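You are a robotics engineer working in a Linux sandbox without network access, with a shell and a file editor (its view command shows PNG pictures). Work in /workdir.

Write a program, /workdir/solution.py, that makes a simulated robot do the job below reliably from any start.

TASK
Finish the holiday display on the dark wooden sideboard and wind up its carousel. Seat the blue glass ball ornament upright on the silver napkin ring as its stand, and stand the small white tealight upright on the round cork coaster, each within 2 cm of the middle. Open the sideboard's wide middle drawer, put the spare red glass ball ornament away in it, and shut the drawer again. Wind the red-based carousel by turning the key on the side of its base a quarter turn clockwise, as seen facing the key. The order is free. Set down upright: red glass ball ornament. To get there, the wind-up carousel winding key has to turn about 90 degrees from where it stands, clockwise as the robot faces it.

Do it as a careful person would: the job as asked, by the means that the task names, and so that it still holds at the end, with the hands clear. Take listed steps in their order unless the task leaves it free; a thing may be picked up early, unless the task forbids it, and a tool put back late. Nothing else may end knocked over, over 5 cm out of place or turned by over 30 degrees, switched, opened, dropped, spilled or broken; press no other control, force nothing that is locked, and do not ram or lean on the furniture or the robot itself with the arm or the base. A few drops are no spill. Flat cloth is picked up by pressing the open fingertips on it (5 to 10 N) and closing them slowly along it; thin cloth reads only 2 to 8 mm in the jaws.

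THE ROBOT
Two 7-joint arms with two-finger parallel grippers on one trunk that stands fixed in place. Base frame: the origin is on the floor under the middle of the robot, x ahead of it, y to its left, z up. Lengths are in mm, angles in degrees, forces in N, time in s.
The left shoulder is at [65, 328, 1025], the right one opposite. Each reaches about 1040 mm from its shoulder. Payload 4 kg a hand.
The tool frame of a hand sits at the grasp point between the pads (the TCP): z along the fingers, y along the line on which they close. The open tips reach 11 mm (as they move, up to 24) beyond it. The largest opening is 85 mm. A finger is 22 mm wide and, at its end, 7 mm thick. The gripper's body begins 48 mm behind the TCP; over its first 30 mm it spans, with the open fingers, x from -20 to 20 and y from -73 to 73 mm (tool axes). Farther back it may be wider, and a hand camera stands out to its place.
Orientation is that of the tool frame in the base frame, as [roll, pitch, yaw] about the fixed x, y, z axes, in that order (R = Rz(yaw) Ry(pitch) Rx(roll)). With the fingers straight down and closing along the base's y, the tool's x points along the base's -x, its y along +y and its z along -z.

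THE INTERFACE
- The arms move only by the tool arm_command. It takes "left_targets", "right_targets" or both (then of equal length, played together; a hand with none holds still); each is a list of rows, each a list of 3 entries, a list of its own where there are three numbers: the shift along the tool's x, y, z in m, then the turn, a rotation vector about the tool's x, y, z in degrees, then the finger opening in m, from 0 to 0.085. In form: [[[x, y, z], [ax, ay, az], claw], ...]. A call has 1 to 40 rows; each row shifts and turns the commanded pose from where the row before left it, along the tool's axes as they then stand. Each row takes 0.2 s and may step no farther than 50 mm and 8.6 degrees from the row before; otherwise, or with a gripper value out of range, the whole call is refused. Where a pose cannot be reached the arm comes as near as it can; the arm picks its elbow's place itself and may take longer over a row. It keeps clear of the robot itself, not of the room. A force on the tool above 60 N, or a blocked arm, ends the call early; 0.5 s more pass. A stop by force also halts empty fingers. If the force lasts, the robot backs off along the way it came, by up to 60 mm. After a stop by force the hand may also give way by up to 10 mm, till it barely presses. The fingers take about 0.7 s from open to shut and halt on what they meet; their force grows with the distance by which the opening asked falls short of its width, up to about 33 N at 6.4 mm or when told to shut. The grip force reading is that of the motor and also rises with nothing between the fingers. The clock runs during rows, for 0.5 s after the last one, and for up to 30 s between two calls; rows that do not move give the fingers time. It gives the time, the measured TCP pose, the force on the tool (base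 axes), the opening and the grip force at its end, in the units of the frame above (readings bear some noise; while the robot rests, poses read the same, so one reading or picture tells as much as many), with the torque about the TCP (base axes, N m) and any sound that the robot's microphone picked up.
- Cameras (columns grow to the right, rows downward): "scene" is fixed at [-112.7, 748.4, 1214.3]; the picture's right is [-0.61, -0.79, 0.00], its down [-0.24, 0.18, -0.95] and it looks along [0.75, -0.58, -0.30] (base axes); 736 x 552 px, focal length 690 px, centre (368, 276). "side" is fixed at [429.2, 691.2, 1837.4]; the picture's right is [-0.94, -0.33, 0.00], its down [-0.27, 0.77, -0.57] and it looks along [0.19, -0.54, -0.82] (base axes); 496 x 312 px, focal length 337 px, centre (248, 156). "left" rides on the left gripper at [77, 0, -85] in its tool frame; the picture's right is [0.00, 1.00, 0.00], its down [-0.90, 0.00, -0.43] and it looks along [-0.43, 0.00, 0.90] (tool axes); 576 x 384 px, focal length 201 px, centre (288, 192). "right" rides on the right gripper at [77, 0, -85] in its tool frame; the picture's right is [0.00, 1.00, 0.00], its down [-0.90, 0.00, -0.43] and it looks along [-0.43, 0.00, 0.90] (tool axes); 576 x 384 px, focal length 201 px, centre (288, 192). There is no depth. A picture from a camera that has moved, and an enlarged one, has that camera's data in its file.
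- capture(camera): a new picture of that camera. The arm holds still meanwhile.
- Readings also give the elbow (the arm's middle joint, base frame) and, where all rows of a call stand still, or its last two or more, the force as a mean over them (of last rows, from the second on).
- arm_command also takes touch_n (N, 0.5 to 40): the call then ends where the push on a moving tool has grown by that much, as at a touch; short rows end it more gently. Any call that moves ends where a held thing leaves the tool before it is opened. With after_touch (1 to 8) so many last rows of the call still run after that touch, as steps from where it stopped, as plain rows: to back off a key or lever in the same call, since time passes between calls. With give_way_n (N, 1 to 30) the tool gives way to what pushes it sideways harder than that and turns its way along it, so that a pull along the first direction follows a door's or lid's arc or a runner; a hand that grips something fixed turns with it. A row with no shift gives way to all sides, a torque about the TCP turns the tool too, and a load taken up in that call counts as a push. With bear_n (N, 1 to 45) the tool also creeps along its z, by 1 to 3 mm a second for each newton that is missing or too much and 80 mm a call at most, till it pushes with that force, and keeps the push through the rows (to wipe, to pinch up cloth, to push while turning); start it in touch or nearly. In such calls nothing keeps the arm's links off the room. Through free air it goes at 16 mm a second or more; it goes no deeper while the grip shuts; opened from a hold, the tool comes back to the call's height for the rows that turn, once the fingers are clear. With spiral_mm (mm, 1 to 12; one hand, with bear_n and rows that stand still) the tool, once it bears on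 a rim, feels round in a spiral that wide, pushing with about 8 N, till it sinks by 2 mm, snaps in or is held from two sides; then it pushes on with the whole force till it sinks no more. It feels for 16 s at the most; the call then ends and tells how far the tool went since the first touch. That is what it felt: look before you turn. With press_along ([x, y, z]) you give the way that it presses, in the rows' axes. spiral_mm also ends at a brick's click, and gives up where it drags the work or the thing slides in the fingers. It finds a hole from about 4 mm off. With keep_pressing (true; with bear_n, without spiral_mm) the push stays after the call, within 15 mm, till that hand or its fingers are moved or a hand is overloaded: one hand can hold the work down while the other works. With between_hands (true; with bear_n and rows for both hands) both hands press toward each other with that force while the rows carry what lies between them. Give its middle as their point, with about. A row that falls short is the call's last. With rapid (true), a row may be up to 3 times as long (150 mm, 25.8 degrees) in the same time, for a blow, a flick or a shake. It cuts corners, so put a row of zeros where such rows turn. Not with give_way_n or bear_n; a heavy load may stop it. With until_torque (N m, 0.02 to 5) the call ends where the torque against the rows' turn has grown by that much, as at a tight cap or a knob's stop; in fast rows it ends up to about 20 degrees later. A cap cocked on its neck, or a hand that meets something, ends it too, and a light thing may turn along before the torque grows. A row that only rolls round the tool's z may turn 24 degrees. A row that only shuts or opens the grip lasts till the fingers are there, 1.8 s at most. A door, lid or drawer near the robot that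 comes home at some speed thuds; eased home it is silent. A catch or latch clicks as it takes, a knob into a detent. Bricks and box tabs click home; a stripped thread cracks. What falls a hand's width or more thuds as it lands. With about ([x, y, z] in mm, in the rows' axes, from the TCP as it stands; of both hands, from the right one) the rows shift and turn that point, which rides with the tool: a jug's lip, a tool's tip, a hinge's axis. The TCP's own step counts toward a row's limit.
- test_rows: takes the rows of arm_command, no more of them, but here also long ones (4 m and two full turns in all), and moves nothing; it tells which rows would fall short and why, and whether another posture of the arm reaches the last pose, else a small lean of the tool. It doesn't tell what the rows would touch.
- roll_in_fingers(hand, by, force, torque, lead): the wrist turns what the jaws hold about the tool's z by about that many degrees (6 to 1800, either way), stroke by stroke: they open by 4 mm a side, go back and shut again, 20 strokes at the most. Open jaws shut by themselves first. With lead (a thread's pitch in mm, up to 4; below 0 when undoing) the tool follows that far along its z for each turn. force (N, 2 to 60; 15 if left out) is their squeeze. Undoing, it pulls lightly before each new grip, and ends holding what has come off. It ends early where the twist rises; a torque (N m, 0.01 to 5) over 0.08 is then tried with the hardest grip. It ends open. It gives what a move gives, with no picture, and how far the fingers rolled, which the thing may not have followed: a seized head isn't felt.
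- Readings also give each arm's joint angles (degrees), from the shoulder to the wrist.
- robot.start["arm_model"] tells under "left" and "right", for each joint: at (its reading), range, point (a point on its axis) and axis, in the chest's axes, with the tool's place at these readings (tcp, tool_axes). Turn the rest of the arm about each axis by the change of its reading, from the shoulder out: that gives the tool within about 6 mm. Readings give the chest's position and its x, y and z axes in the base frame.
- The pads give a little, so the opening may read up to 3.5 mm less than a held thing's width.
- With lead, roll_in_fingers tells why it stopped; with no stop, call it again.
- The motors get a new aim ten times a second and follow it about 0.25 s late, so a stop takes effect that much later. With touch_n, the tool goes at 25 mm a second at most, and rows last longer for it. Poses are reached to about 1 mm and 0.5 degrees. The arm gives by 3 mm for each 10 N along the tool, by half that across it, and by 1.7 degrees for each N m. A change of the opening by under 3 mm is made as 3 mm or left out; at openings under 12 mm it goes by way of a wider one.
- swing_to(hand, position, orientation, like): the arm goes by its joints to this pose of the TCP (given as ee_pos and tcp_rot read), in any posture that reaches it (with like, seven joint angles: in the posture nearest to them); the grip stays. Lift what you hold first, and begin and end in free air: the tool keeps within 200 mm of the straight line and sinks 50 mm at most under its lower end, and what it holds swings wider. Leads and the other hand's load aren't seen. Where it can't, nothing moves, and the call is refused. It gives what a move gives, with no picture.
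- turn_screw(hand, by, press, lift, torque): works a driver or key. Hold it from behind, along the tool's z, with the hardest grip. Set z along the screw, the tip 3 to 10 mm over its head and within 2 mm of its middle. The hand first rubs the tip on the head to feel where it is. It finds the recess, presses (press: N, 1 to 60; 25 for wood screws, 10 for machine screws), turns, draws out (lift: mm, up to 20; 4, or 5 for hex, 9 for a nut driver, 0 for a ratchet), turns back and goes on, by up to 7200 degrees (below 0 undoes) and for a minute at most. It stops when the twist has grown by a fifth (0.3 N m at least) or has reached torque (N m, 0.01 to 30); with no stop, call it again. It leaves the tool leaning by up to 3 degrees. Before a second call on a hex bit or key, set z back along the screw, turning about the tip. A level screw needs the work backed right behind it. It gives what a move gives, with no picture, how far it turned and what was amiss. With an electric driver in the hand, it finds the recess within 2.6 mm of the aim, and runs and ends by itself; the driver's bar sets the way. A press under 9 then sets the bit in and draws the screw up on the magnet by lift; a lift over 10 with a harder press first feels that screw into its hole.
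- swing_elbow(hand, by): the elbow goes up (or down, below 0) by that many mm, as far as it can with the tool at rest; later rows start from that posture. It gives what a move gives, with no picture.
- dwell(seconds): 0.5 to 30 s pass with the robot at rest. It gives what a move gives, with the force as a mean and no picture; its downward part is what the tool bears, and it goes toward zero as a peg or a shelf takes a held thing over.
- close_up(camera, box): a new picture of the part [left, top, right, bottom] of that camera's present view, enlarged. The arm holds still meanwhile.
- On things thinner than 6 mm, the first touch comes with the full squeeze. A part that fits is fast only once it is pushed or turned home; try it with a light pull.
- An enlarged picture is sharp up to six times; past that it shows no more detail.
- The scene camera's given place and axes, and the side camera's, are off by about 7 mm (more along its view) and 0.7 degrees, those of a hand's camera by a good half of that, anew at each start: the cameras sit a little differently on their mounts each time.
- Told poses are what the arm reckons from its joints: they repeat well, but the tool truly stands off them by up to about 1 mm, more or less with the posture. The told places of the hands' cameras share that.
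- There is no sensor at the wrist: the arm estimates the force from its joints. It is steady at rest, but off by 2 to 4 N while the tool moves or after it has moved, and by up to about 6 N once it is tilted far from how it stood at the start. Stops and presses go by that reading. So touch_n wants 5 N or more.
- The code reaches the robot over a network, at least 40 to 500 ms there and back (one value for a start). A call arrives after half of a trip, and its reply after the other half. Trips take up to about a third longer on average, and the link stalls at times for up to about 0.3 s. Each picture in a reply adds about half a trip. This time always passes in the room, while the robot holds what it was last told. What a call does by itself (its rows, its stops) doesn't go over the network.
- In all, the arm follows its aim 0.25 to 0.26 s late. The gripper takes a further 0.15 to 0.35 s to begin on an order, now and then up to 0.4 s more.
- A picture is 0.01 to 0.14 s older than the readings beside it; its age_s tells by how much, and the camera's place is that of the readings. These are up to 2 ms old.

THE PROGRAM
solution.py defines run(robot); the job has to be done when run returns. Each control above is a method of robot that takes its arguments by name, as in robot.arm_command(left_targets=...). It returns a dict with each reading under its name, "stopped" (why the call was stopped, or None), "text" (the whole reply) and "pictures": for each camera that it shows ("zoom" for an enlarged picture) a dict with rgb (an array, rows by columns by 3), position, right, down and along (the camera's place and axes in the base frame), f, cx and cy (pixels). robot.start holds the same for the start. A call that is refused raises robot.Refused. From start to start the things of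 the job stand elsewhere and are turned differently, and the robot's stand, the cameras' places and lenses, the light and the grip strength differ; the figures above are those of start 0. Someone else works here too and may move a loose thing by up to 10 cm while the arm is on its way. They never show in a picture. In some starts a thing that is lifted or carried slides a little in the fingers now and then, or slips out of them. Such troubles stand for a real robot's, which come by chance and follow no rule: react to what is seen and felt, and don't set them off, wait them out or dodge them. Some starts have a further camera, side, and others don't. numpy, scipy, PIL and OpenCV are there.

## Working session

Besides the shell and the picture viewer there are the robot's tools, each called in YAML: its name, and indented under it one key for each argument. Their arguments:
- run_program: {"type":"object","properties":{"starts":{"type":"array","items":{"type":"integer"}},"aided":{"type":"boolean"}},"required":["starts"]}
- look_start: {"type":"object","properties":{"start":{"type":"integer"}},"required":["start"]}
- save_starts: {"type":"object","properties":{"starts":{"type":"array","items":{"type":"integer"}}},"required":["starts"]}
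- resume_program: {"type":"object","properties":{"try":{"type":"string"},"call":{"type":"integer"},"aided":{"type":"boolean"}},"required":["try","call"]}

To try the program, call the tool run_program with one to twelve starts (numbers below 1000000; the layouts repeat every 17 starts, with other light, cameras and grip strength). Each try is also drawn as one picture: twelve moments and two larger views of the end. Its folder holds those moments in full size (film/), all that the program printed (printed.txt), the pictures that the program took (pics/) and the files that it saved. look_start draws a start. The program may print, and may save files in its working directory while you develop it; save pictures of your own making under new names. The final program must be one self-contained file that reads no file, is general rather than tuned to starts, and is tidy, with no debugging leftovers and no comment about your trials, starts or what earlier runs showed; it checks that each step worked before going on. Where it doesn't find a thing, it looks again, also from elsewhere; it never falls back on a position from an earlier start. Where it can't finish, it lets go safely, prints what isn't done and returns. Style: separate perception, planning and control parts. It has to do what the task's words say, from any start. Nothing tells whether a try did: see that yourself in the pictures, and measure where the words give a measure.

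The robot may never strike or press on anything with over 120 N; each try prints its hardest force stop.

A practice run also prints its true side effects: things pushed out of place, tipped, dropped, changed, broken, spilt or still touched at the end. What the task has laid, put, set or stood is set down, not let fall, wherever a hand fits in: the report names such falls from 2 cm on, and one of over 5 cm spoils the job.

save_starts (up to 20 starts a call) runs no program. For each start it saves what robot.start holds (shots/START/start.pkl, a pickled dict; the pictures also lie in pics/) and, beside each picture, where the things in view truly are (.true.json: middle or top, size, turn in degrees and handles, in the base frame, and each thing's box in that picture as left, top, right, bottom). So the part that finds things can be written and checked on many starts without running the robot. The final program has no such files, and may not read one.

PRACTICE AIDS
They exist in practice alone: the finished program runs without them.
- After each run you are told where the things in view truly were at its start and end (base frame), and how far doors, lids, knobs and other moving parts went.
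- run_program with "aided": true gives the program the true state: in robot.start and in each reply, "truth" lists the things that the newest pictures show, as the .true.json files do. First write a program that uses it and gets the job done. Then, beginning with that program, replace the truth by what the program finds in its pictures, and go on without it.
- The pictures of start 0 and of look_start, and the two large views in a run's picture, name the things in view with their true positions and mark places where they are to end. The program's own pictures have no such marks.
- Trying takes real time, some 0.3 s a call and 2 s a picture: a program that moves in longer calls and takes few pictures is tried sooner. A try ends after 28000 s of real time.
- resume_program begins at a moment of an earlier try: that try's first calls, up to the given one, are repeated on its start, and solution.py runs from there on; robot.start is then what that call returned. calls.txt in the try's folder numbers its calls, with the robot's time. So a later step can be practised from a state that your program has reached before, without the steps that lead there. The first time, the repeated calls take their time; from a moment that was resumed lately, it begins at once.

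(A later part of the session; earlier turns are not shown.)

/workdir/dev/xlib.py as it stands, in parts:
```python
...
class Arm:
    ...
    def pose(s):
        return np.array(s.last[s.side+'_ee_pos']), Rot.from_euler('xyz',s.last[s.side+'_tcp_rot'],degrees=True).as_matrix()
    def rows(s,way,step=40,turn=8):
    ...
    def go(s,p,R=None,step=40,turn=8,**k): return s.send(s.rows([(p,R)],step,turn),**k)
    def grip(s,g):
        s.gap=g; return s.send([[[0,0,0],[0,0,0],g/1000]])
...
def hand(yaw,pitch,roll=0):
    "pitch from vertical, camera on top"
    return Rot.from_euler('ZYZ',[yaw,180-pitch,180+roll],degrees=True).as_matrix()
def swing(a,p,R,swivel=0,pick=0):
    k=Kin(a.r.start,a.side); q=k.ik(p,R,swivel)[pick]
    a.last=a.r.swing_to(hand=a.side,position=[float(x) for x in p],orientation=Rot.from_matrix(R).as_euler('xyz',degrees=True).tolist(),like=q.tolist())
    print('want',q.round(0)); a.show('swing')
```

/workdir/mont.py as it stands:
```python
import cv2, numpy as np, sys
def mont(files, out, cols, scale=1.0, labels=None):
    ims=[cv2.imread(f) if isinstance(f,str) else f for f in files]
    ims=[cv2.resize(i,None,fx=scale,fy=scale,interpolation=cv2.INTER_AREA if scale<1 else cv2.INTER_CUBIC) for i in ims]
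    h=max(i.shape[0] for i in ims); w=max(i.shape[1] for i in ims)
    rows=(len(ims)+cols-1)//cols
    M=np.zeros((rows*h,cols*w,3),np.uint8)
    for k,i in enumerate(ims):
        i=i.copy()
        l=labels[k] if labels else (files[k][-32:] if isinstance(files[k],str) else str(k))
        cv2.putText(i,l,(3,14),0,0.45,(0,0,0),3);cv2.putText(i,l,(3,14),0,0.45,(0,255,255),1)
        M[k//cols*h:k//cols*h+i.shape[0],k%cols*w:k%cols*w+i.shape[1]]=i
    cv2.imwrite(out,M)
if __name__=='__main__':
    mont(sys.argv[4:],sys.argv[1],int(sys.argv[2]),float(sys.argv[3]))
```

View /workdir/runs/002_start0/film.png

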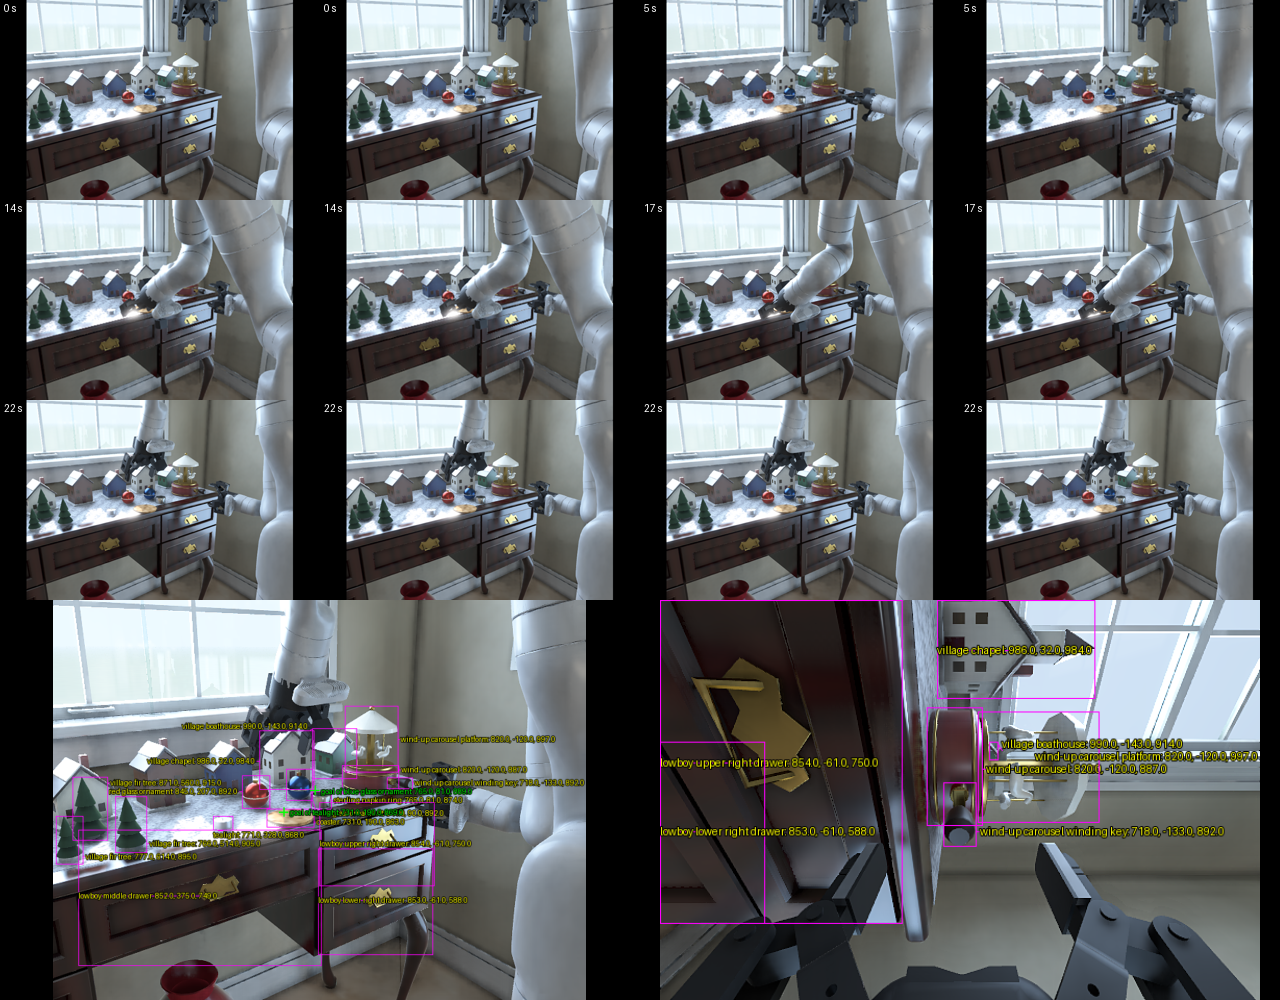

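```bash
cd /workdir; cat >> dev/xlib.py <<'E'
def cam_now(a):
    s=a.r.start; p0=np.array(s[a.side+'_ee_pos']); R0=Rot.from_euler('xyz',s[a.side+'_tcp_rot'],degrees=True).as_matrix(); c=s['pictures'][a.side]
    p,R=a.pose(); D=R@R0.T
    return dict(position=p+D@(c['position']-p0),right=D@c['right'],down=D@c['down'],along=D@c['along'],f=c['f'],cx=c['cx'],cy=c['cy'])
def proj(c,P):
    d=np.asarray(P,float)-c['position']; z=d@np.asarray(c['along'])
    return np.stack([c['cx']+c['f']*(d@np.asarray(c['right']))/z,c['cy']+c['f']*(d@np.asarray(c['down']))/z],-1),z
def zoom(a,P,rad,cam=None):
    c=cam_now(a) if cam is None else a.r.start['pictures'][cam]
    (u,v),z=proj(c,P); h=min(c['cy'],c['f']*rad/z); w=h*c['cx']/c['cy']
    u=np.clip(u,w,2*c['cx']-w); v=np.clip(v,h,2*c['cy']-h)
    return a.r.close_up(camera=cam or a.side,box=[float(x) for x in(u-w,v-h,u+w,v+h)])
E
cat > dev/x2.py <<'E'
def run(robot):
    L=Arm(robot,'left'); R=Arm(robot,'right')
    seen={}
    def note(r):
        for t in r['truth']: seen[t['name']+str(t['centre'])]=t
    swing(L,[600,300,1150],hand(0,30))
    note(robot.capture(camera='left'))
    note(zoom(L,[800,250,860],200))
    swing(R,[560,-200,1150],hand(0,30))
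    note(robot.capture(camera='right'))
    r=robot.test_rows(left_targets=L.rows([([800,200,1000],hand(0,45)),([1200,200,1000],hand(0,45)),([400,300,900],hand(0,45))],4000,360)); print({k:v for k,v in r.items()})
    r=robot.test_rows(left_targets=L.rows([([800,200,1000],hand(0,45))],4000,360)); print({k:v for k,v in r.items()})
    L.go([780,250,1080],hand(0,30))
    note(robot.capture(camera='left'))
    note(zoom(L,[771,328,868],50)); note(zoom(L,[765,81,874],50)); note(zoom(L,[845,207,892],50))
    L.go([780,550,1100],hand(0,40))
    note(robot.capture(camera='left'))
    # gripper outline seen by scene camera
    L.go([520,260,1000],hand(52.3,0))
    zoom(L,[520,260,1110],150,'scene')
    L.go([520,260,1000],hand(-37.7,0))
    zoom(L,[520,260,1080],110,'scene')
    for g in (60,22,0):
        L.grip(g); zoom(L,[520,260,1080],110,'scene')
    robot.capture(camera='left')
    L.grip(30)
    L.go([640,375,775],hand(0,70))
    note(robot.capture(camera='left')); zoom(L,[690,375,760],45); zoom(L,[690,375,760],100,'scene')
    L.go([640,330,775],hand(35,75))
    zoom(L,[690,375,760],45)
    L.go([640,420,720],hand(-35,90))
    zoom(L,[690,375,760],45)
    R.go([650,-120,950],hand(0,55)); zoom(R,[720,-130,890],50)
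    R.go([660,-50,920],hand(-40,70)); zoom(R,[720,-130,890],50)
    R.go([630,-120,860],hand(0,90)); zoom(R,[720,-130,890],50)
    for t in seen.values(): print(t)
E
cat dev/xlib.py dev/x2.py > solution.py
```

```text
(no output)
```

run_program:
  starts: [0]
  aided: true

```text
start 0: the program ran to its end; ended at 56 s after 40 calls; force stops 0; side effects: none; picture: runs/003_start0/film.png
truly, at the start (base frame, mm): lowboy middle drawer middle [852.0, 375.0, 749.0], slid to 0.0 (shut 0.0, open 320.0); blue glass ornament middle [841.0, 90.0, 892.0], turned 180.0 degrees; sterling napkin ring middle [765.0, 81.0, 874.0], turned 177.0 degrees; tealight middle [771.0, 328.0, 868.0], turned 111.0 degrees; coaster middle [731.0, 190.0, 863.0], turned 180.0 degrees; red glass ornament middle [845.0, 207.0, 892.0], turned 175.0 degrees; wind-up carousel winding key middle [718.0, -133.0, 892.0], turned to 0.1 degrees (shut 0.0, open 360.0)
truly, at the end (base frame, mm): lowboy middle drawer middle [852.0, 375.0, 749.0], slid to 0.0 (shut 0.0, open 320.0); blue glass ornament middle [841.0, 90.0, 892.0], turned 180.0 degrees; sterling napkin ring middle [765.0, 81.0, 874.0], turned 177.0 degrees; tealight middle [771.0, 328.0, 868.0], turned 111.0 degrees; coaster middle [731.0, 190.0, 863.0], turned 180.0 degrees; red glass ornament middle [845.0, 207.0, 892.0], turned 175.0 degrees; wind-up carousel winding key middle [718.0, -133.0, 892.0], turned to 0.1 degrees (shut 0.0, open 360.0); wind-up carousel middle [820.0, -120.0, 887.0], turned -90.0 degrees; village fir tree middle [766.0, 514.0, 905.0], turned 180.0 degrees; wind-up carousel platform middle [820.0, -120.0, 997.0], turned to -0.0 degrees (shut 0.0, open 360.0); lowboy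 upper right drawer middle [854.0, -61.0, 750.0], slid to 0.0 (shut 0.0, open 320.0); village fir tree middle [777.0, 614.0, 895.0], turned 180.0 degrees; village fir tree middle [871.0, 560.0, 915.0], turned 180.0 degrees; lowboy lower right drawer middle [853.0, -61.0, 588.0], slid to 0.0 (shut 0.0, open 320.0); village boathouse middle [990.0, -143.0, 914.0], turned -91.0 degrees; village fir tree middle [871.0, 660.0, 895.0], turned 180.0 degrees
truly, parts that move: lowboy middle drawer slides from 0 (shut) to 320 (open) mm: 0 at the start, 0 to 0 on the way, 0 at the end; wind-up carousel winding key turns from 0 (shut) to 360 (open) degrees: 0.1 at the start, 0.1 to 0.1 on the way, 0.1 at the end; wind-up carousel platform turns from 0 (shut) to 360 (open) degrees: -0 at the start, -0 to -0 on the way, -0 at the end; lowboy upper left drawer slides from 0 (shut) to 320 (open) mm: 0 at the start, 0 to 0 on the way, 0 at the end; lowboy upper right drawer slides from 0 (shut) to 320 (open) mm: 0 at the start, 0 to 0 on the way, 0 at the end; lowboy lower right drawer slides from 0 (shut) to 320 (open) mm: 0 at the start, 0 to 0 on the way, 0 at the end
8.0], 'yaw': 177.0, 'tilt': 0, 'foot_top_z': [860.0, 888.0]}
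{'name': 'tealight', 'centre': [771.0, 328.0, 868.0], 'size': [38.0, 38.0, 17.0], 'yaw': 111.0, 'tilt': 0, 'foot_top_z': [860.0, 877.0]}
{'name': 'coaster', 'centre': [731.0, 190.0, 863.0], 'size': [100.0, 100.0, 6.0], 'yaw': 180.0, 'tilt': 0, 'foot_top_z': [860.0, 866.0]}
{'name': 'red glass ornament', 'centre': [845.0, 207.0, 892.0], 'size': [60.0, 60.0, 65.0], 'yaw': 175.0, 'tilt': 0, 'foot_top_z': [860.0, 925.0]}
{'name': 'wind-up carousel winding key', 'centre': [718.0, -133.0, 892.0], 'handles': [[710.0, -136.0, 892.0]], 'moves': 'turns', 'axis': [1.0, 0.0, 0.0], 'pivot': [750.0, -120.0, 892.0], 'now': 0.1, 'shut_open': [0.0, 360.0]}
{'name': 'village fir tree', 'centre': [766.0, 514.0, 905.0], 'size': [54.0, 54.0, 90.0], 'yaw': 180.0, 'tilt': 0, 'foot_top_z': [860.0, 950.0]}
{'name': 'village fir tree', 'centre': [777.0, 614.0, 895.0], 'size': [42.0, 42.0, 70.0], 'yaw': 180.0, 'tilt': 0, 'foot_top_z': [860.0, 930.0]}
{'name': 'wind-up carousel platform', 'centre': [820.0, -120.0, 997.0], 'moves': 'turns', 'axis': [0.0, 0.0, 1.0], 'pivot': [820.0, -120.0, 916.0], 'now': -0.0, 'shut_open': [0.0, 360.0]}
{'name': 'wind-up carousel', 'centre': [820.0, -120.0, 887.0], 'size': [140.0, 140.0, 55.0], 'yaw': -90.0, 'tilt': 0, 'foot_top_z': [860.0, 915.0]}
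{'name': 'village school', 'centre': [991.0, 201.0, 916.0], 'size': [111.0, 96.0, 113.0], 'yaw': -95.0, 'tilt': 0, 'foot_top_z': [860.0, 973.0]}
{'name': 'village inn', 'centre': [989.0, 376.0, 927.0], 'size': [101.0, 96.0, 133.0], 'yaw': -86.0, 'tilt': 0, 'foot_top_z': [860.0, 993.0]}
{'name': 'village chapel', 'centre': [986.0, 32.0, 984.0], 'size': [121.0, 96.0, 247.0], 'yaw': -100.0, 'tilt': 0, 'foot_top_z': [860.0, 1107.0]}
{'name': 'village fir tree', 'centre': [871.0, 560.0, 915.0], 'size': [66.0, 66.0, 110.0], 'yaw': 180.0, 'tilt': 0, 'foot_top_z': [860.0, 970.0]}
{'name': 'village post office', 'centre': [987.0, 550.0, 919.0], 'size': [121.0, 96.0, 117.0], 'yaw': -84.0, 'tilt': 0, 'foot_top_z': [860.0, 977.0]}
{'name': 'village fir tree', 'centre': [871.0, 660.0, 895.0], 'size': [42.0, 42.0, 70.0], 'yaw': 180.0, 'tilt': 0, 'foot_top_z': [860.0, 930.0]}
{'name': 'village fir tree', 'centre': [770.0, 722.0, 915.0], 'size': [66.0, 66.0, 110.0], 'yaw': 180.0, 'tilt': 0, 'foot_top_z': [860.0, 970.0]}
{'name': 'village fir tree', 'centre': [871.0, 780.0, 905.0], 'size': [54.0, 54.0, 90.0], 'yaw': 180.0, 'tilt': 0, 'foot_top_z': [860.0, 950.0]}
```

```bash
cd /workdir; d=$(ls -d runs/* | tail -1); echo $d; cat $d/printed.txt | cut -c1-900; ls $d/pics/*.png
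```

```text
runs/003_start0
want [ 4. 10.  0. 84.  3. 56. -5.]
swing left t 8.7 [600.4, 300.1, 1150.1] [-180.0, -30.0, -0.1] F [0.9, 1.0, -0.8] T [-0.14, -0.1, -0.19] gap 85.2 0.1 q [5.3, 10.0, 1.4, 83.9, 2.0, 56.3, -4.6] stop None []
want [ 21.   8.   0.  87.  12.  58. -25.]
swing right t 18.2 [560.2, -200.5, 1150.5] [179.9, -30.0, -0.2] F [1.0, 0.6, -0.9] T [-0.14, 0.06, -0.21] gap 85.2 0.1 q [20.4, 7.6, -0.1, 86.7, 12.2, 57.9, -24.7] stop None []
{'stopped': None, 'text': 'left hand would fall short: row 2, 3 (row 2: joint 4 at its end (1 is at the shoulder); short by 223.0 mm and 0.0 degrees; no clear posture reaches the last pose from here; it does with the tool turned by [0.0, 15.0, 0.0] degrees about the base axes)', 'left hand would fall short': 'row 2, 3 (row 2: joint 4 at its end (1 is at the shoulder); short by 223.0 mm and 0.0 degrees; no clear posture reaches the last pose from here; it does with the tool turned by [0.0, 15.0, 0.0] degrees about the base axes)', 'truth': [{'name': 'lowboy middle drawer', 'centre': [852.0, 375.0, 749.0], 'handles': [[685.0, 375.0, 754.0]], 'moves': 'slides', 'axis': [-1.0, 0.0, 0.0], 'now': 0.0, 'shut_open': [0.0, 320.0]}, {'name': 'blue glass ornament', 'centre': [841.0, 90.0, 892.0], 'size': [60.0, 60.0, 65.0], 'yaw': 180.0, 'tilt': 0, 'foot_top_z': [860.0, 925.0]}, {'name': 'sterling 
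{'stopped': None, 'text': 'every row is in reach', 'every row is in reach': '', 'truth': [{'name': 'lowboy middle drawer', 'centre': [852.0, 375.0, 749.0], 'handles': [[685.0, 375.0, 754.0]], 'moves': 'slides', 'axis': [-1.0, 0.0, 0.0], 'now': 0.0, 'shut_open': [0.0, 320.0]}, {'name': 'blue glass ornament', 'centre': [841.0, 90.0, 892.0], 'size': [60.0, 60.0, 65.0], 'yaw': 180.0, 'tilt': 0, 'foot_top_z': [860.0, 925.0]}, {'name': 'sterling napkin ring', 'centre': [765.0, 81.0, 874.0], 'size': [48.0, 42.0, 28.0], 'yaw': 177.0, 'tilt': 0, 'foot_top_z': [860.0, 888.0]}, {'name': 'tealight', 'centre': [771.0, 328.0, 868.0], 'size': [38.0, 38.0, 17.0], 'yaw': 111.0, 'tilt': 0, 'foot_top_z': [860.0, 877.0]}, {'name': 'coaster', 'centre': [731.0, 190.0, 863.0], 'size': [100.0, 100.0, 6.0], 'yaw': 180.0, 'tilt': 0, 'foot_top_z': [860.0, 866.0]}, {'name': 'red glass ornament', 'centre': [845.0, 2
 left t 21.0 [779.9, 250.5, 1080.5] [-180.0, -30.0, -0.1] F [1.8, -0.6, 0.1] T [0.04, 0.17, 0.11] gap 85.2 0.1 q [8.8, 37.5, 2.0, 54.3, 2.9, 58.5, -8.2] stop None []
 left t 24.8 [778.7, 548.2, 1099.6] [-180.0, -39.8, 0.3] F [1.4, 2.4, 0.3] T [-0.22, 0.23, -0.2] gap 85.2 0.1 q [-26.9, 37.0, -8.8, 57.7, -11.0, 48.6, 26.0] stop None []
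 left t 28.3 [519.7, 262.3, 998.2] [180.0, 0.0, 52.1] F [0.6, 0.9, -1.0] T [-0.17, -0.04, -0.1] gap 85.2 0.1 q [14.3, 23.4, 8.9, 85.9, -3.8, 71.0, -56.9] stop None []
 left t 32.2 [519.8, 258.8, 999.7] [-179.8, -0.1, -37.5] F [1.9, -0.1, 0.6] T [0.12, 0.2, 0.03] gap 85.2 0.0 q [1.9, 23.9, -10.2, 85.2, 4.6, 71.1, 24.8] stop None []
 left t 33.6 [519.8, 258.8, 999.8] [-179.8, -0.1, -37.5] F [1.9, -0.1, 0.5] T [0.12, 0.21, 0.03] gap 60.4 0.0 q [1.9, 23.9, -10.2, 85.2, 4.6, 71.1, 24.8] stop None []
 left t 35.2 [519.8, 258.8, 999.8] [-179.8, -0.1, -37.5] F [1.9, -0.1, 0.6] T [0.12, 0.21, 0.03] gap 22.4 0.1 q [1.9, 23.9, -10.2, 85.2, 4.6, 71.1, 24.8] stop None []
 left t 36.5 [519.8, 258.8, 999.8] [-179.8, -0.1, -37.5] F [1.8, -0.1, 0.6] T [0.12, 0.19, 0.02] gap 0.0 23.7 q [1.9, 23.9, -10.2, 85.2, 4.6, 71.1, 24.8] stop None []
 left t 38.3 [519.8, 258.8, 999.8] [-179.8, -0.1, -37.5] F [1.8, 0.0, 0.6] T [0.12, 0.18, 0.03] gap 30.0 0.1 q [1.9, 23.9, -10.2, 85.2, 4.6, 71.1, 24.8] stop None []
 left t 41.9 [640.4, 374.8, 775.4] [179.6, -70.1, 0.2] F [1.1, 1.3, 0.6] T [0.2, 0.1, -0.21] gap 30.0 0.0 q [-31.6, 74.6, -27.5, 129.0, 11.0, -83.0, 32.1] stop None []
 left t 44.0 [639.8, 330.7, 774.2] [-179.8, -74.9, 34.7] F [2.3, 1.3, -1.1] T [0.18, -0.16, 0.03] gap 30.0 0.0 q [-5.3, 84.7, -44.3, 112.6, -38.8, -113.3, 26.1] stop None []
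 left t 47.5 [640.4, 419.1, 721.4] [-86.7, -89.9, -128.3] F [0.4, 2.3, 0.0] T [0.3, 0.16, -0.38] gap 30.0 0.1 q [-30.0, 89.2, 12.5, 91.5, 64.8, -101.7, -4.5] stop None []
 right t 50.0 [649.2, -118.7, 949.9] [-179.8, -55.2, 0.0] F [0.3, 2.8, -1.6] T [-0.44, -0.08, -0.5] gap 85.2 0.1 q [72.6, 44.6, 62.4, 115.8, 35.6, -15.0, -76.2] stop None []
 right t 52.0 [660.1, -50.9, 919.5] [179.5, -70.1, -39.6] F [0.5, 5.1, -1.2] T [-0.66, -0.02, -0.76] gap 85.2 0.0 q [78.8, 75.1, 65.4, 72.9, 11.4, 49.9, -97.0] stop None []
 right t 55.4 [629.3, -118.8, 860.5] [-163.8, -89.9, -16.1] F [1.2, 3.9, -0.3] T [-0.08, -0.03, -0.96] gap 85.2 0.0 q [89.5, 106.4, 71.5, 122.9, -31.1, -37.8, -80.8] stop None []
{'name': 'lowboy middle drawer', 'centre': [852.0, 375.0, 749.0], 'handles': [[685.0, 375.0, 754.0]], 'moves': 'slides', 'axis': [-1.0, 0.0, 0.0], 'now': 0.0, 'shut_open': [0.0, 320.0]}
{'name': 'blue glass ornament', 'centre': [841.0, 90.0, 892.0], 'size': [60.0, 60.0, 65.0], 'yaw': 180.0, 'tilt': 0, 'foot_top_z': [860.0, 925.0]}
{'name': 'sterling napkin ring', 'centre': [765.0, 81.0, 874.0], 'size': [48.0, 42.0, 28.0], 'yaw': 177.0, 'tilt': 0, 'foot_top_z': [860.0, 888.0]}
{'name': 'tealight', 'centre': [771.0, 328.0, 868.0], 'size': [38.0, 38.0, 17.0], 'yaw': 111.0, 'tilt': 0, 'foot_top_z': [860.0, 877.0]}
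{'name': 'coaster', 'centre': [731.0, 190.0, 863.0], 'size': [100.0, 100.0, 6.0], 'yaw': 180.0, 'tilt': 0, 'foot_top_z': [860.0, 866.0]}
{'name': 'red glass ornament', 'centre': [845.0, 207.0, 892.0], 'size': [60.0, 60.0, 65.0], 'yaw': 175.0, 'tilt': 0, 'foot_top_z': [860.0, 925.0]}
{'name': 'wind-up carousel winding key', 'centre': [718.0, -133.0, 892.0], 'handles': [[710.0, -136.0, 892.0]], 'moves': 'turns', 'axis': [1.0, 0.0, 0.0], 'pivot': [750.0, -120.0, 892.0], 'now': 0.1, 'shut_open': [0.0, 360.0]}
{'name': 'village fir tree', 'centre': [766.0, 514.0, 905.0], 'size': [54.0, 54.0, 90.0], 'yaw': 180.0, 'tilt': 0, 'foot_top_z': [860.0, 950.0]}
{'name': 'village fir tree', 'centre': [777.0, 614.0, 895.0], 'size': [42.0, 42.0, 70.0], 'yaw': 180.0, 'tilt': 0, 'foot_top_z': [860.0, 930.0]}
{'name': 'wind-up carousel platform', 'centre': [820.0, -120.0, 997.0], 'moves': 'turns', 'axis': [0.0, 0.0, 1.0], 'pivot': [820.0, -120.0, 916.0], 'now': -0.0, 'shut_open': [0.0, 360.0]}
{'name': 'wind-up carousel', 'centre': [820.0, -120.0, 887.0], 'size': [140.0, 140.0, 55.0], 'yaw': -90.0, 'tilt': 0, 'foot_top_z': [860.0, 915.0]}
{'name': 'village school', 'centre': [991.0, 201.0, 916.0], 'size': [111.0, 96.0, 113.0], 'yaw': -95.0, 'tilt': 0, 'foot_top_z': [860.0, 973.0]}
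{'name': 'village inn', 'centre': [989.0, 376.0, 927.0], 'size': [101.0, 96.0, 133.0], 'yaw': -86.0, 'tilt': 0, 'foot_top_z': [860.0, 993.0]}
{'name': 'village chapel', 'centre': [986.0, 32.0, 984.0], 'size': [121.0, 96.0, 247.0], 'yaw': -100.0, 'tilt': 0, 'foot_top_z': [860.0, 1107.0]}
{'name': 'village fir tree', 'centre': [871.0, 560.0, 915.0], 'size': [66.0, 66.0, 110.0], 'yaw': 180.0, 'tilt': 0, 'foot_top_z': [860.0, 970.0]}
{'name': 'village post office', 'centre': [987.0, 550.0, 919.0], 'size': [121.0, 96.0, 117.0], 'yaw': -84.0, 'tilt': 0, 'foot_top_z': [860.0, 977.0]}
{'name': 'village fir tree', 'centre': [871.0, 660.0, 895.0], 'size': [42.0, 42.0, 70.0], 'yaw': 180.0, 'tilt': 0, 'foot_top_z': [860.0, 930.0]}
{'name': 'village fir tree', 'centre': [770.0, 722.0, 915.0], 'size': [66.0, 66.0, 110.0], 'yaw': 180.0, 'tilt': 0, 'foot_top_z': [860.0, 970.0]}
{'name': 'village fir tree', 'centre': [871.0, 780.0, 905.0], 'size': [54.0, 54.0, 90.0], 'yaw': 180.0, 'tilt': 0, 'foot_top_z': [860.0, 950.0]}
runs/003_start0/pics/000_left.png
runs/003_start0/pics/000_right.png
runs/003_start0/pics/000_scene.png
runs/003_start0/pics/000_side.png
runs/003_start0/pics/003_left.png
runs/003_start0/pics/004_zoom.png
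runs/003_start0/pics/007_right.png
runs/003_start0/pics/011_left.png
runs/003_start0/pics/012_zoom.png
runs/003_start0/pics/013_zoom.png
runs/003_start0/pics/014_zoom.png
runs/003_start0/pics/017_left.png
runs/003_start0/pics/019_zoom.png
runs/003_start0/pics/022_zoom.png
runs/003_start0/pics/024_zoom.png
runs/003_start0/pics/026_zoom.png
runs/003_start0/pics/028_zoom.png
runs/003_start0/pics/029_left.png
runs/003_start0/pics/033_left.png
runs/003_start0/pics/034_zoom.png
runs/003_start0/pics/035_zoom.png
runs/003_start0/pics/038_zoom.png
runs/003_start0/pics/040_zoom.png
runs/003_start0/pics/043_zoom.png
runs/003_start0/pics/045_zoom.png
runs/003_start0/pics/048_zoom.png
```

```bash
cd /workdir; python3 mont.py tmp/a.png 3 1 runs/003_start0/pics/{003_left,004_zoom,007_right,011_left,012_zoom,013_zoom,014_zoom,017_left,029_left}.png;  python3 mont.py tmp/b.png 3 0.85 runs/003_start0/pics/{019,022,024,026,028,035}_zoom.png; python3 mont.py tmp/c.png 3 1 runs/003_start0/pics/{034,038,040,043,045,048}_zoom.png
```

```text
(no output)
```

View /workdir/tmp/a.png

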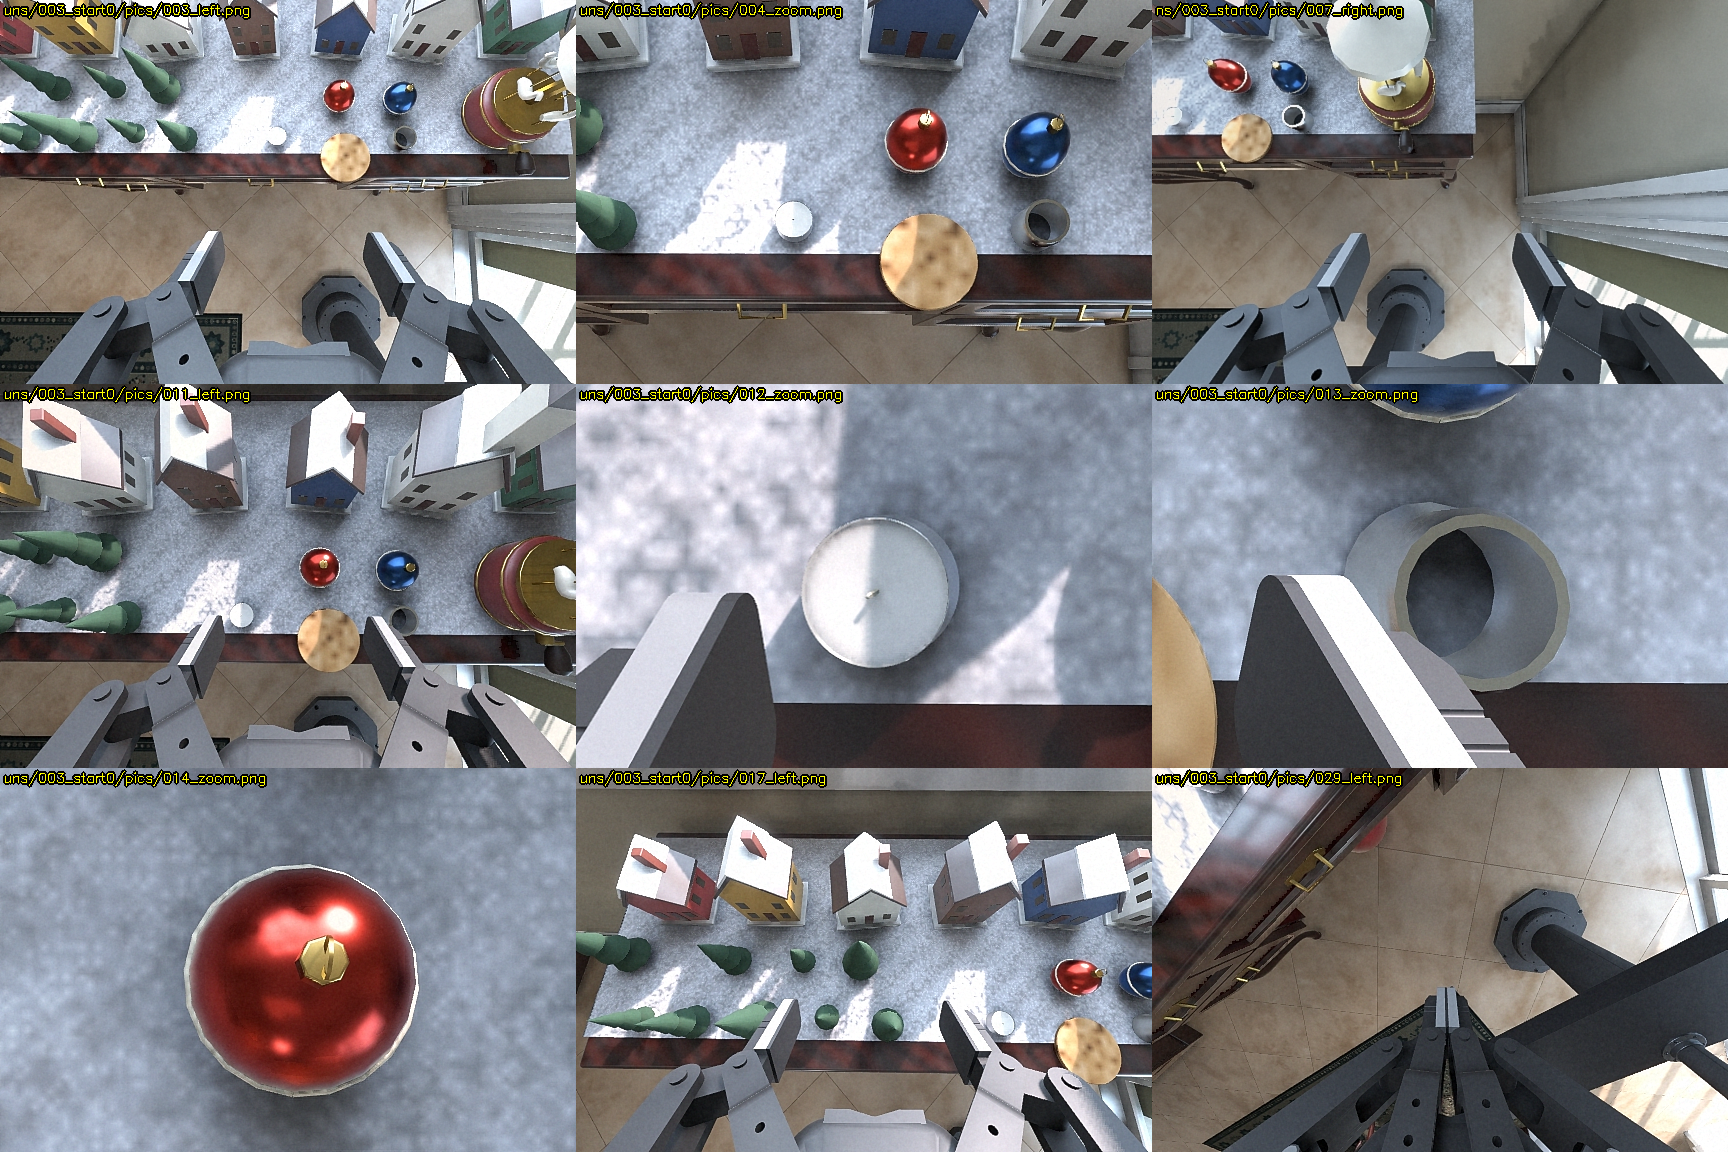

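View /workdir/tmp/b.png

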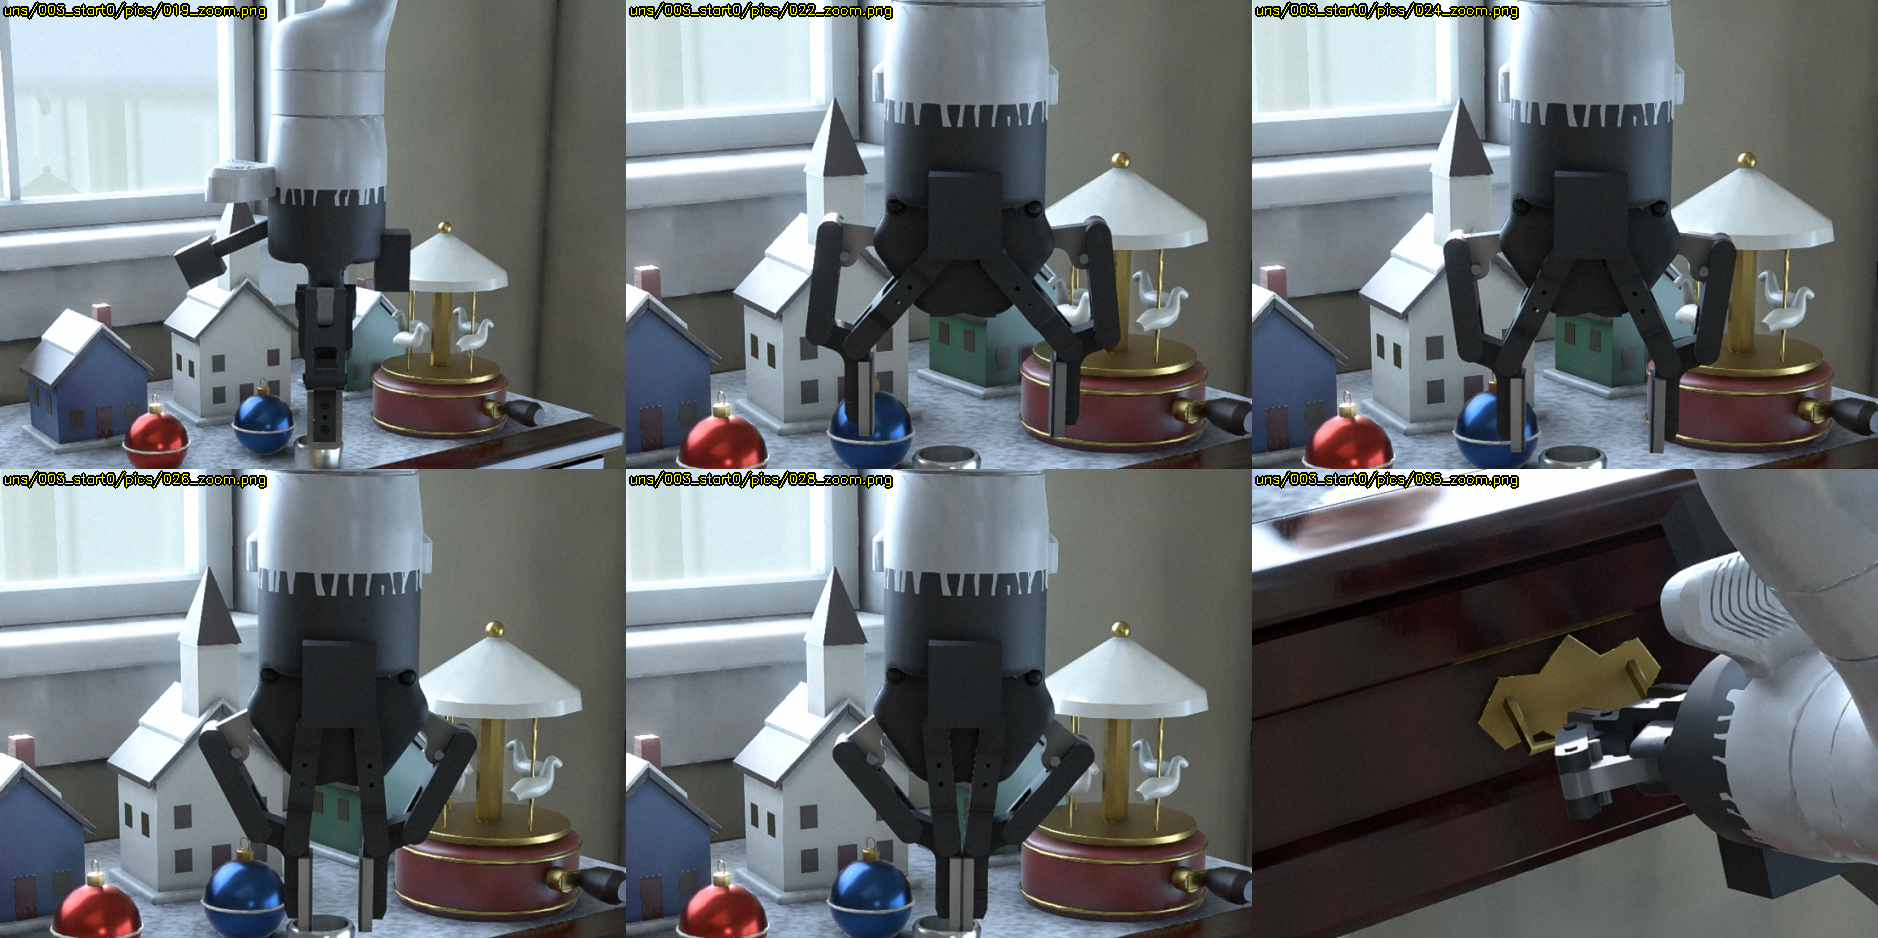

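View /workdir/tmp/c.png

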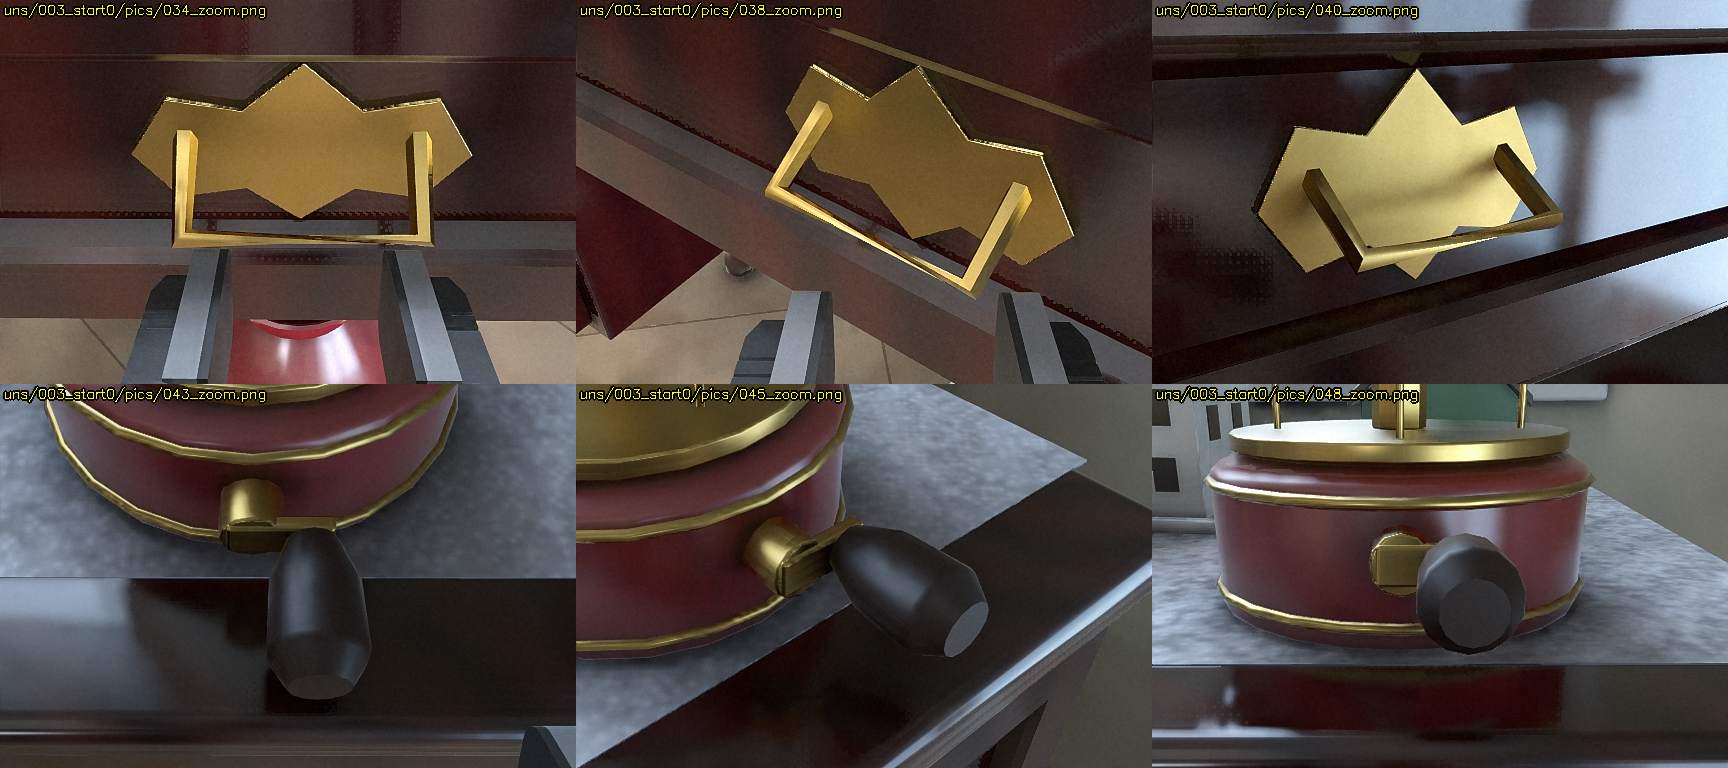

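```bash
cd /workdir; cat > dev/m.py <<'E'
import json, numpy as np, cv2
np.set_printoptions(precision=1,suppress=True,linewidth=160)
def cam(f):
    c=json.load(open(f+'.json')); c={k:np.array(v) for k,v in c.items()}; c['rgb']=cv2.imread(f+'.png')[:,:,::-1].copy(); return c
def ray(c,u,v):
    d=c['along']+c['right']*(u-c['cx'])/c['f']+c['down']*(v-c['cy'])/c['f']; return d/np.linalg.norm(d)
def tri(obs):
    A=np.zeros((3,3));b=np.zeros(3)
    for c,(u,v) in obs:
        d=ray(c,u,v);M=np.eye(3)-np.outer(d,d);A+=M;b+=M@c['position']
    P=np.linalg.solve(A,b); return P,round(max(np.linalg.norm(np.cross(P-c['position'],ray(c,*uv))) for c,uv in obs),2)
def onp(c,uv,n,k):
    d=ray(c,*uv); n=np.array(n,float); return c['position']+d*(k-n@c['position'])/(n@d)
E
python3 - <<'E'
import sys; sys.path.insert(0,'dev')
from m import *
from xlib import hand
D='runs/003_start0/pics/'
a,b,c=[cam(D+f'{i:03d}_zoom') for i in(34,38,40)]
print('top',tri([(a,(304,64)),(b,(343,67)),(c,(265,69))]))
print('lu',tri([(a,(165,100)),(b,(236,68)),(c,(144,128))]))
print('ru',tri([(a,(441,100)),(b,(467,156)),(c,(362,107))]))
print('bot',tri([(a,(301,218)),(b,(337,238)),(c,(263,278))]))
print('barl',tri([(a,(180,241)),(b,(197,192)),(c,(210,258))]))
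print('barr',tri([(a,(426,240)),(b,(395,287)),(c,(403,217))]))
for uv in [(304,64),(243,110),(165,100),(132,153),(247,189),(301,218),(472,155),(184,136),(421,137),(300,58),(300,216),(300,320)]: print(uv,onp(a,uv,[1,0,0],712.5))
print(onp(c,(154,272),[1,0,0],712.5))
a,b,c=[cam(D+f'{i:03d}_zoom') for i in(43,45,48)]
print('knob end',tri([(a,(323,303)),(b,(390,244)),(c,(324,231))]))
for uv in [(266,260),(371,260),(270,200),(362,200),(295,148),(335,148),(290,303),(356,303),(220,120),(283,120)]: print(uv,onp(a,uv,[0,0,1],892))
print('mat edge',onp(a,(100,194),[0,0,1],860),'front',onp(a,(100,345),[0,0,1],860),onp(a,(100,362),[0,0,1],852), 'mat corner',onp(b,(511,78),[0,0,1],860))
print('rings',[onp(c,uv,[1,0,0],750) for uv in [(245,120),(245,255),(245,85)]],[onp(c,uv,[1,0,0],760) for uv in [(245,60),(245,76)]])
z=cam(D+'004_zoom'); print('mat edge',onp(z,(150,254),[0,0,1],860),'front',onp(z,(150,303),[0,0,1],850), 'house',onp(z,(180,70),[0,0,1],860))
z=cam(D+'017_left'); print('mat back',onp(z,(330,71),[0,0,1],860),'left end',onp(z,(10,268),[0,0,1],860))
# gripper
R=hand(52.1,0);p=np.array([519.7, 262.3, 998.2]); g=cam(D+'019_zoom')
def T(uv,ax): 
    n=R[:,ax]; return R.T@(onp(g,(uv[0]/.85,uv[1]/.85),n,n@p)-p)
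print('side',[T(uv,1) for uv in [(327,200),(325,445),(174,256),(192,287),(225,272),(205,170),(205,200),(410,232),(410,290),(380,290),(268,260),(385,260),(272,100),(386,100),(297,290),(355,290),(280,10),(410,10)]])
R=hand(-37.5,0);p=np.array([519.8, 258.8, 999.8]); g=cam(D+'022_zoom')
print('85',[T(uv,0) for uv in [(340,130),(240,435),(432,437),(220,420),(218,365),(180,335),(190,220),(302,175),(375,258)]])
print('60',[T(uv,0) for uv in [(265,452),(246,435),(246,385),(207,355),(192,238)]])
print('22',[T(uv,0) for uv in [(305,460),(286,445),(284,395),(245,367),(199,262)]])
print('0',[T(uv,0) for uv in [(330,461),(311,447),(309,395),(272,367),(208,272)]])
E
```

```text
top (array([706.5, 370. , 786.8]), np.float64(1.14))
lu (array([707.2, 402.3, 775.7]), np.float64(0.93))
ru (array([706.2, 337.8, 776.2]), np.float64(1.17))
bot (array([706.4, 370.2, 733.5]), np.float64(1.38))
barl (array([685.2, 399.4, 751. ]), np.float64(1.17))
barr (array([684.9, 341.2, 751.2]), np.float64(1.87))
(304, 64) [712.5 370.3 781.3]
(243, 110) [712.5 385.3 767. ]
(165, 100) [712.5 404.4 770.3]
(132, 153) [712.5 415.5 751.8]
(247, 189) [712.5 385.5 737.5]
(301, 218) [712.5 370.  724.6]
(472, 155) [712.5 324.7 751. ]
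(184, 136) [712.5 401.  758.1]
(421, 137) [712.5 339.4 757.7]
(300, 58) [712.5 371.3 783.1]
(300, 216) [712.5 370.3 725.5]
(300, 320) [712.5 369.4 667.4]
[712.5 399.6 739.4]
knob end (array([ 690.8, -138.4,  888.6]), np.float64(0.93))
(266, 260) [ 700.  -125.3  892. ]
(371, 260) [ 700.1 -151.   892. ]
(270, 200) [ 716.8 -126.6  892. ]
(362, 200) [ 716.8 -150.1  892. ]
(295, 148) [ 732.6 -133.5  892. ]
(335, 148) [ 732.7 -144.2  892. ]
(290, 303) [ 688.8 -130.9  892. ]
(356, 303) [ 688.9 -146.6  892. ]
(220, 120) [ 741.7 -113.3  892. ]
(283, 120) [ 741.7 -130.5  892. ]
mat edge [736.4 -75.9 860. ] front [688.8 -80.4 860. ] [686.4 -79.4 852. ] mat corner [ 736.  -269.8  860. ]
rings [array([ 750. , -120.8,  903.1]), array([ 750. , -120.9,  861.3]), array([ 750. , -120.7,  912.8])] [array([ 760. , -120.8,  918.6]), array([ 760. , -120.8,  914.1])]
mat edge [735.2 391.2 860. ] front [685.9 392.7 850. ] house [935.3 362.1 860. ]
mat back [1142.6  459.1  860. ] left end [ 742.7 1007.5  860. ]
side [array([ -10.6,    0. , -133.8]), array([-9.8,  0. , 28.3]), array([ 87.4,   0. , -98.4]), array([ 76.5,   0. , -78.4]), array([ 54.9,   0. , -88.1]), array([  66.1,    0. , -152.4]), array([  66.6,    0. , -133.8]), array([ -63.6,    0. , -113.7]), array([-64.5,   0. , -76.5]), array([-45.1,   0. , -76.5]), array([ 27.1,   0. , -95.9]), array([-48. ,   0. , -95.9]), array([  23.6,    0. , -194.7]), array([ -46.9,    0. , -194.7]), array([  8.6,   0. , -76.5]), array([-28.9,   0. , -76.5]), array([  18.2,    0. , -247.1]), array([ -60.5,    0. , -247.1])]
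85 [array([  -0. ,   11.5, -128.6]), array([  0. , -36.5,  17.7]), array([ 0. , 56.9, 18.8]), array([  0. , -46.1,  10.1]), array([ -0. , -46.6, -17.3]), array([  0. , -64.5, -32.1]), array([ -0. , -58.5, -87.1]), array([  -0. ,   -6.1, -108. ]), array([  0. ,  28.2, -69.1])]
60 [array([ -0. , -24.4,  26.3]), array([  0. , -33.6,  17.7]), array([ -0. , -33.3,  -7.4]), array([ -0. , -51.8, -22.3]), array([  0. , -57.8, -78.6])]
22 [array([-0. , -4.9, 30.4]), array([ -0. , -14.2,  22.8]), array([  0. , -15. ,  -2.4]), array([  0. , -33.7, -16.3]), array([ -0. , -54.7, -67.2])]
0 [array([-0. ,  7.3, 30.9]), array([-0. , -2. , 23.8]), array([-0. , -2.9, -2.4]), array([ -0. , -20.7, -16.3]), array([ -0. , -50.6, -62.5])]
```

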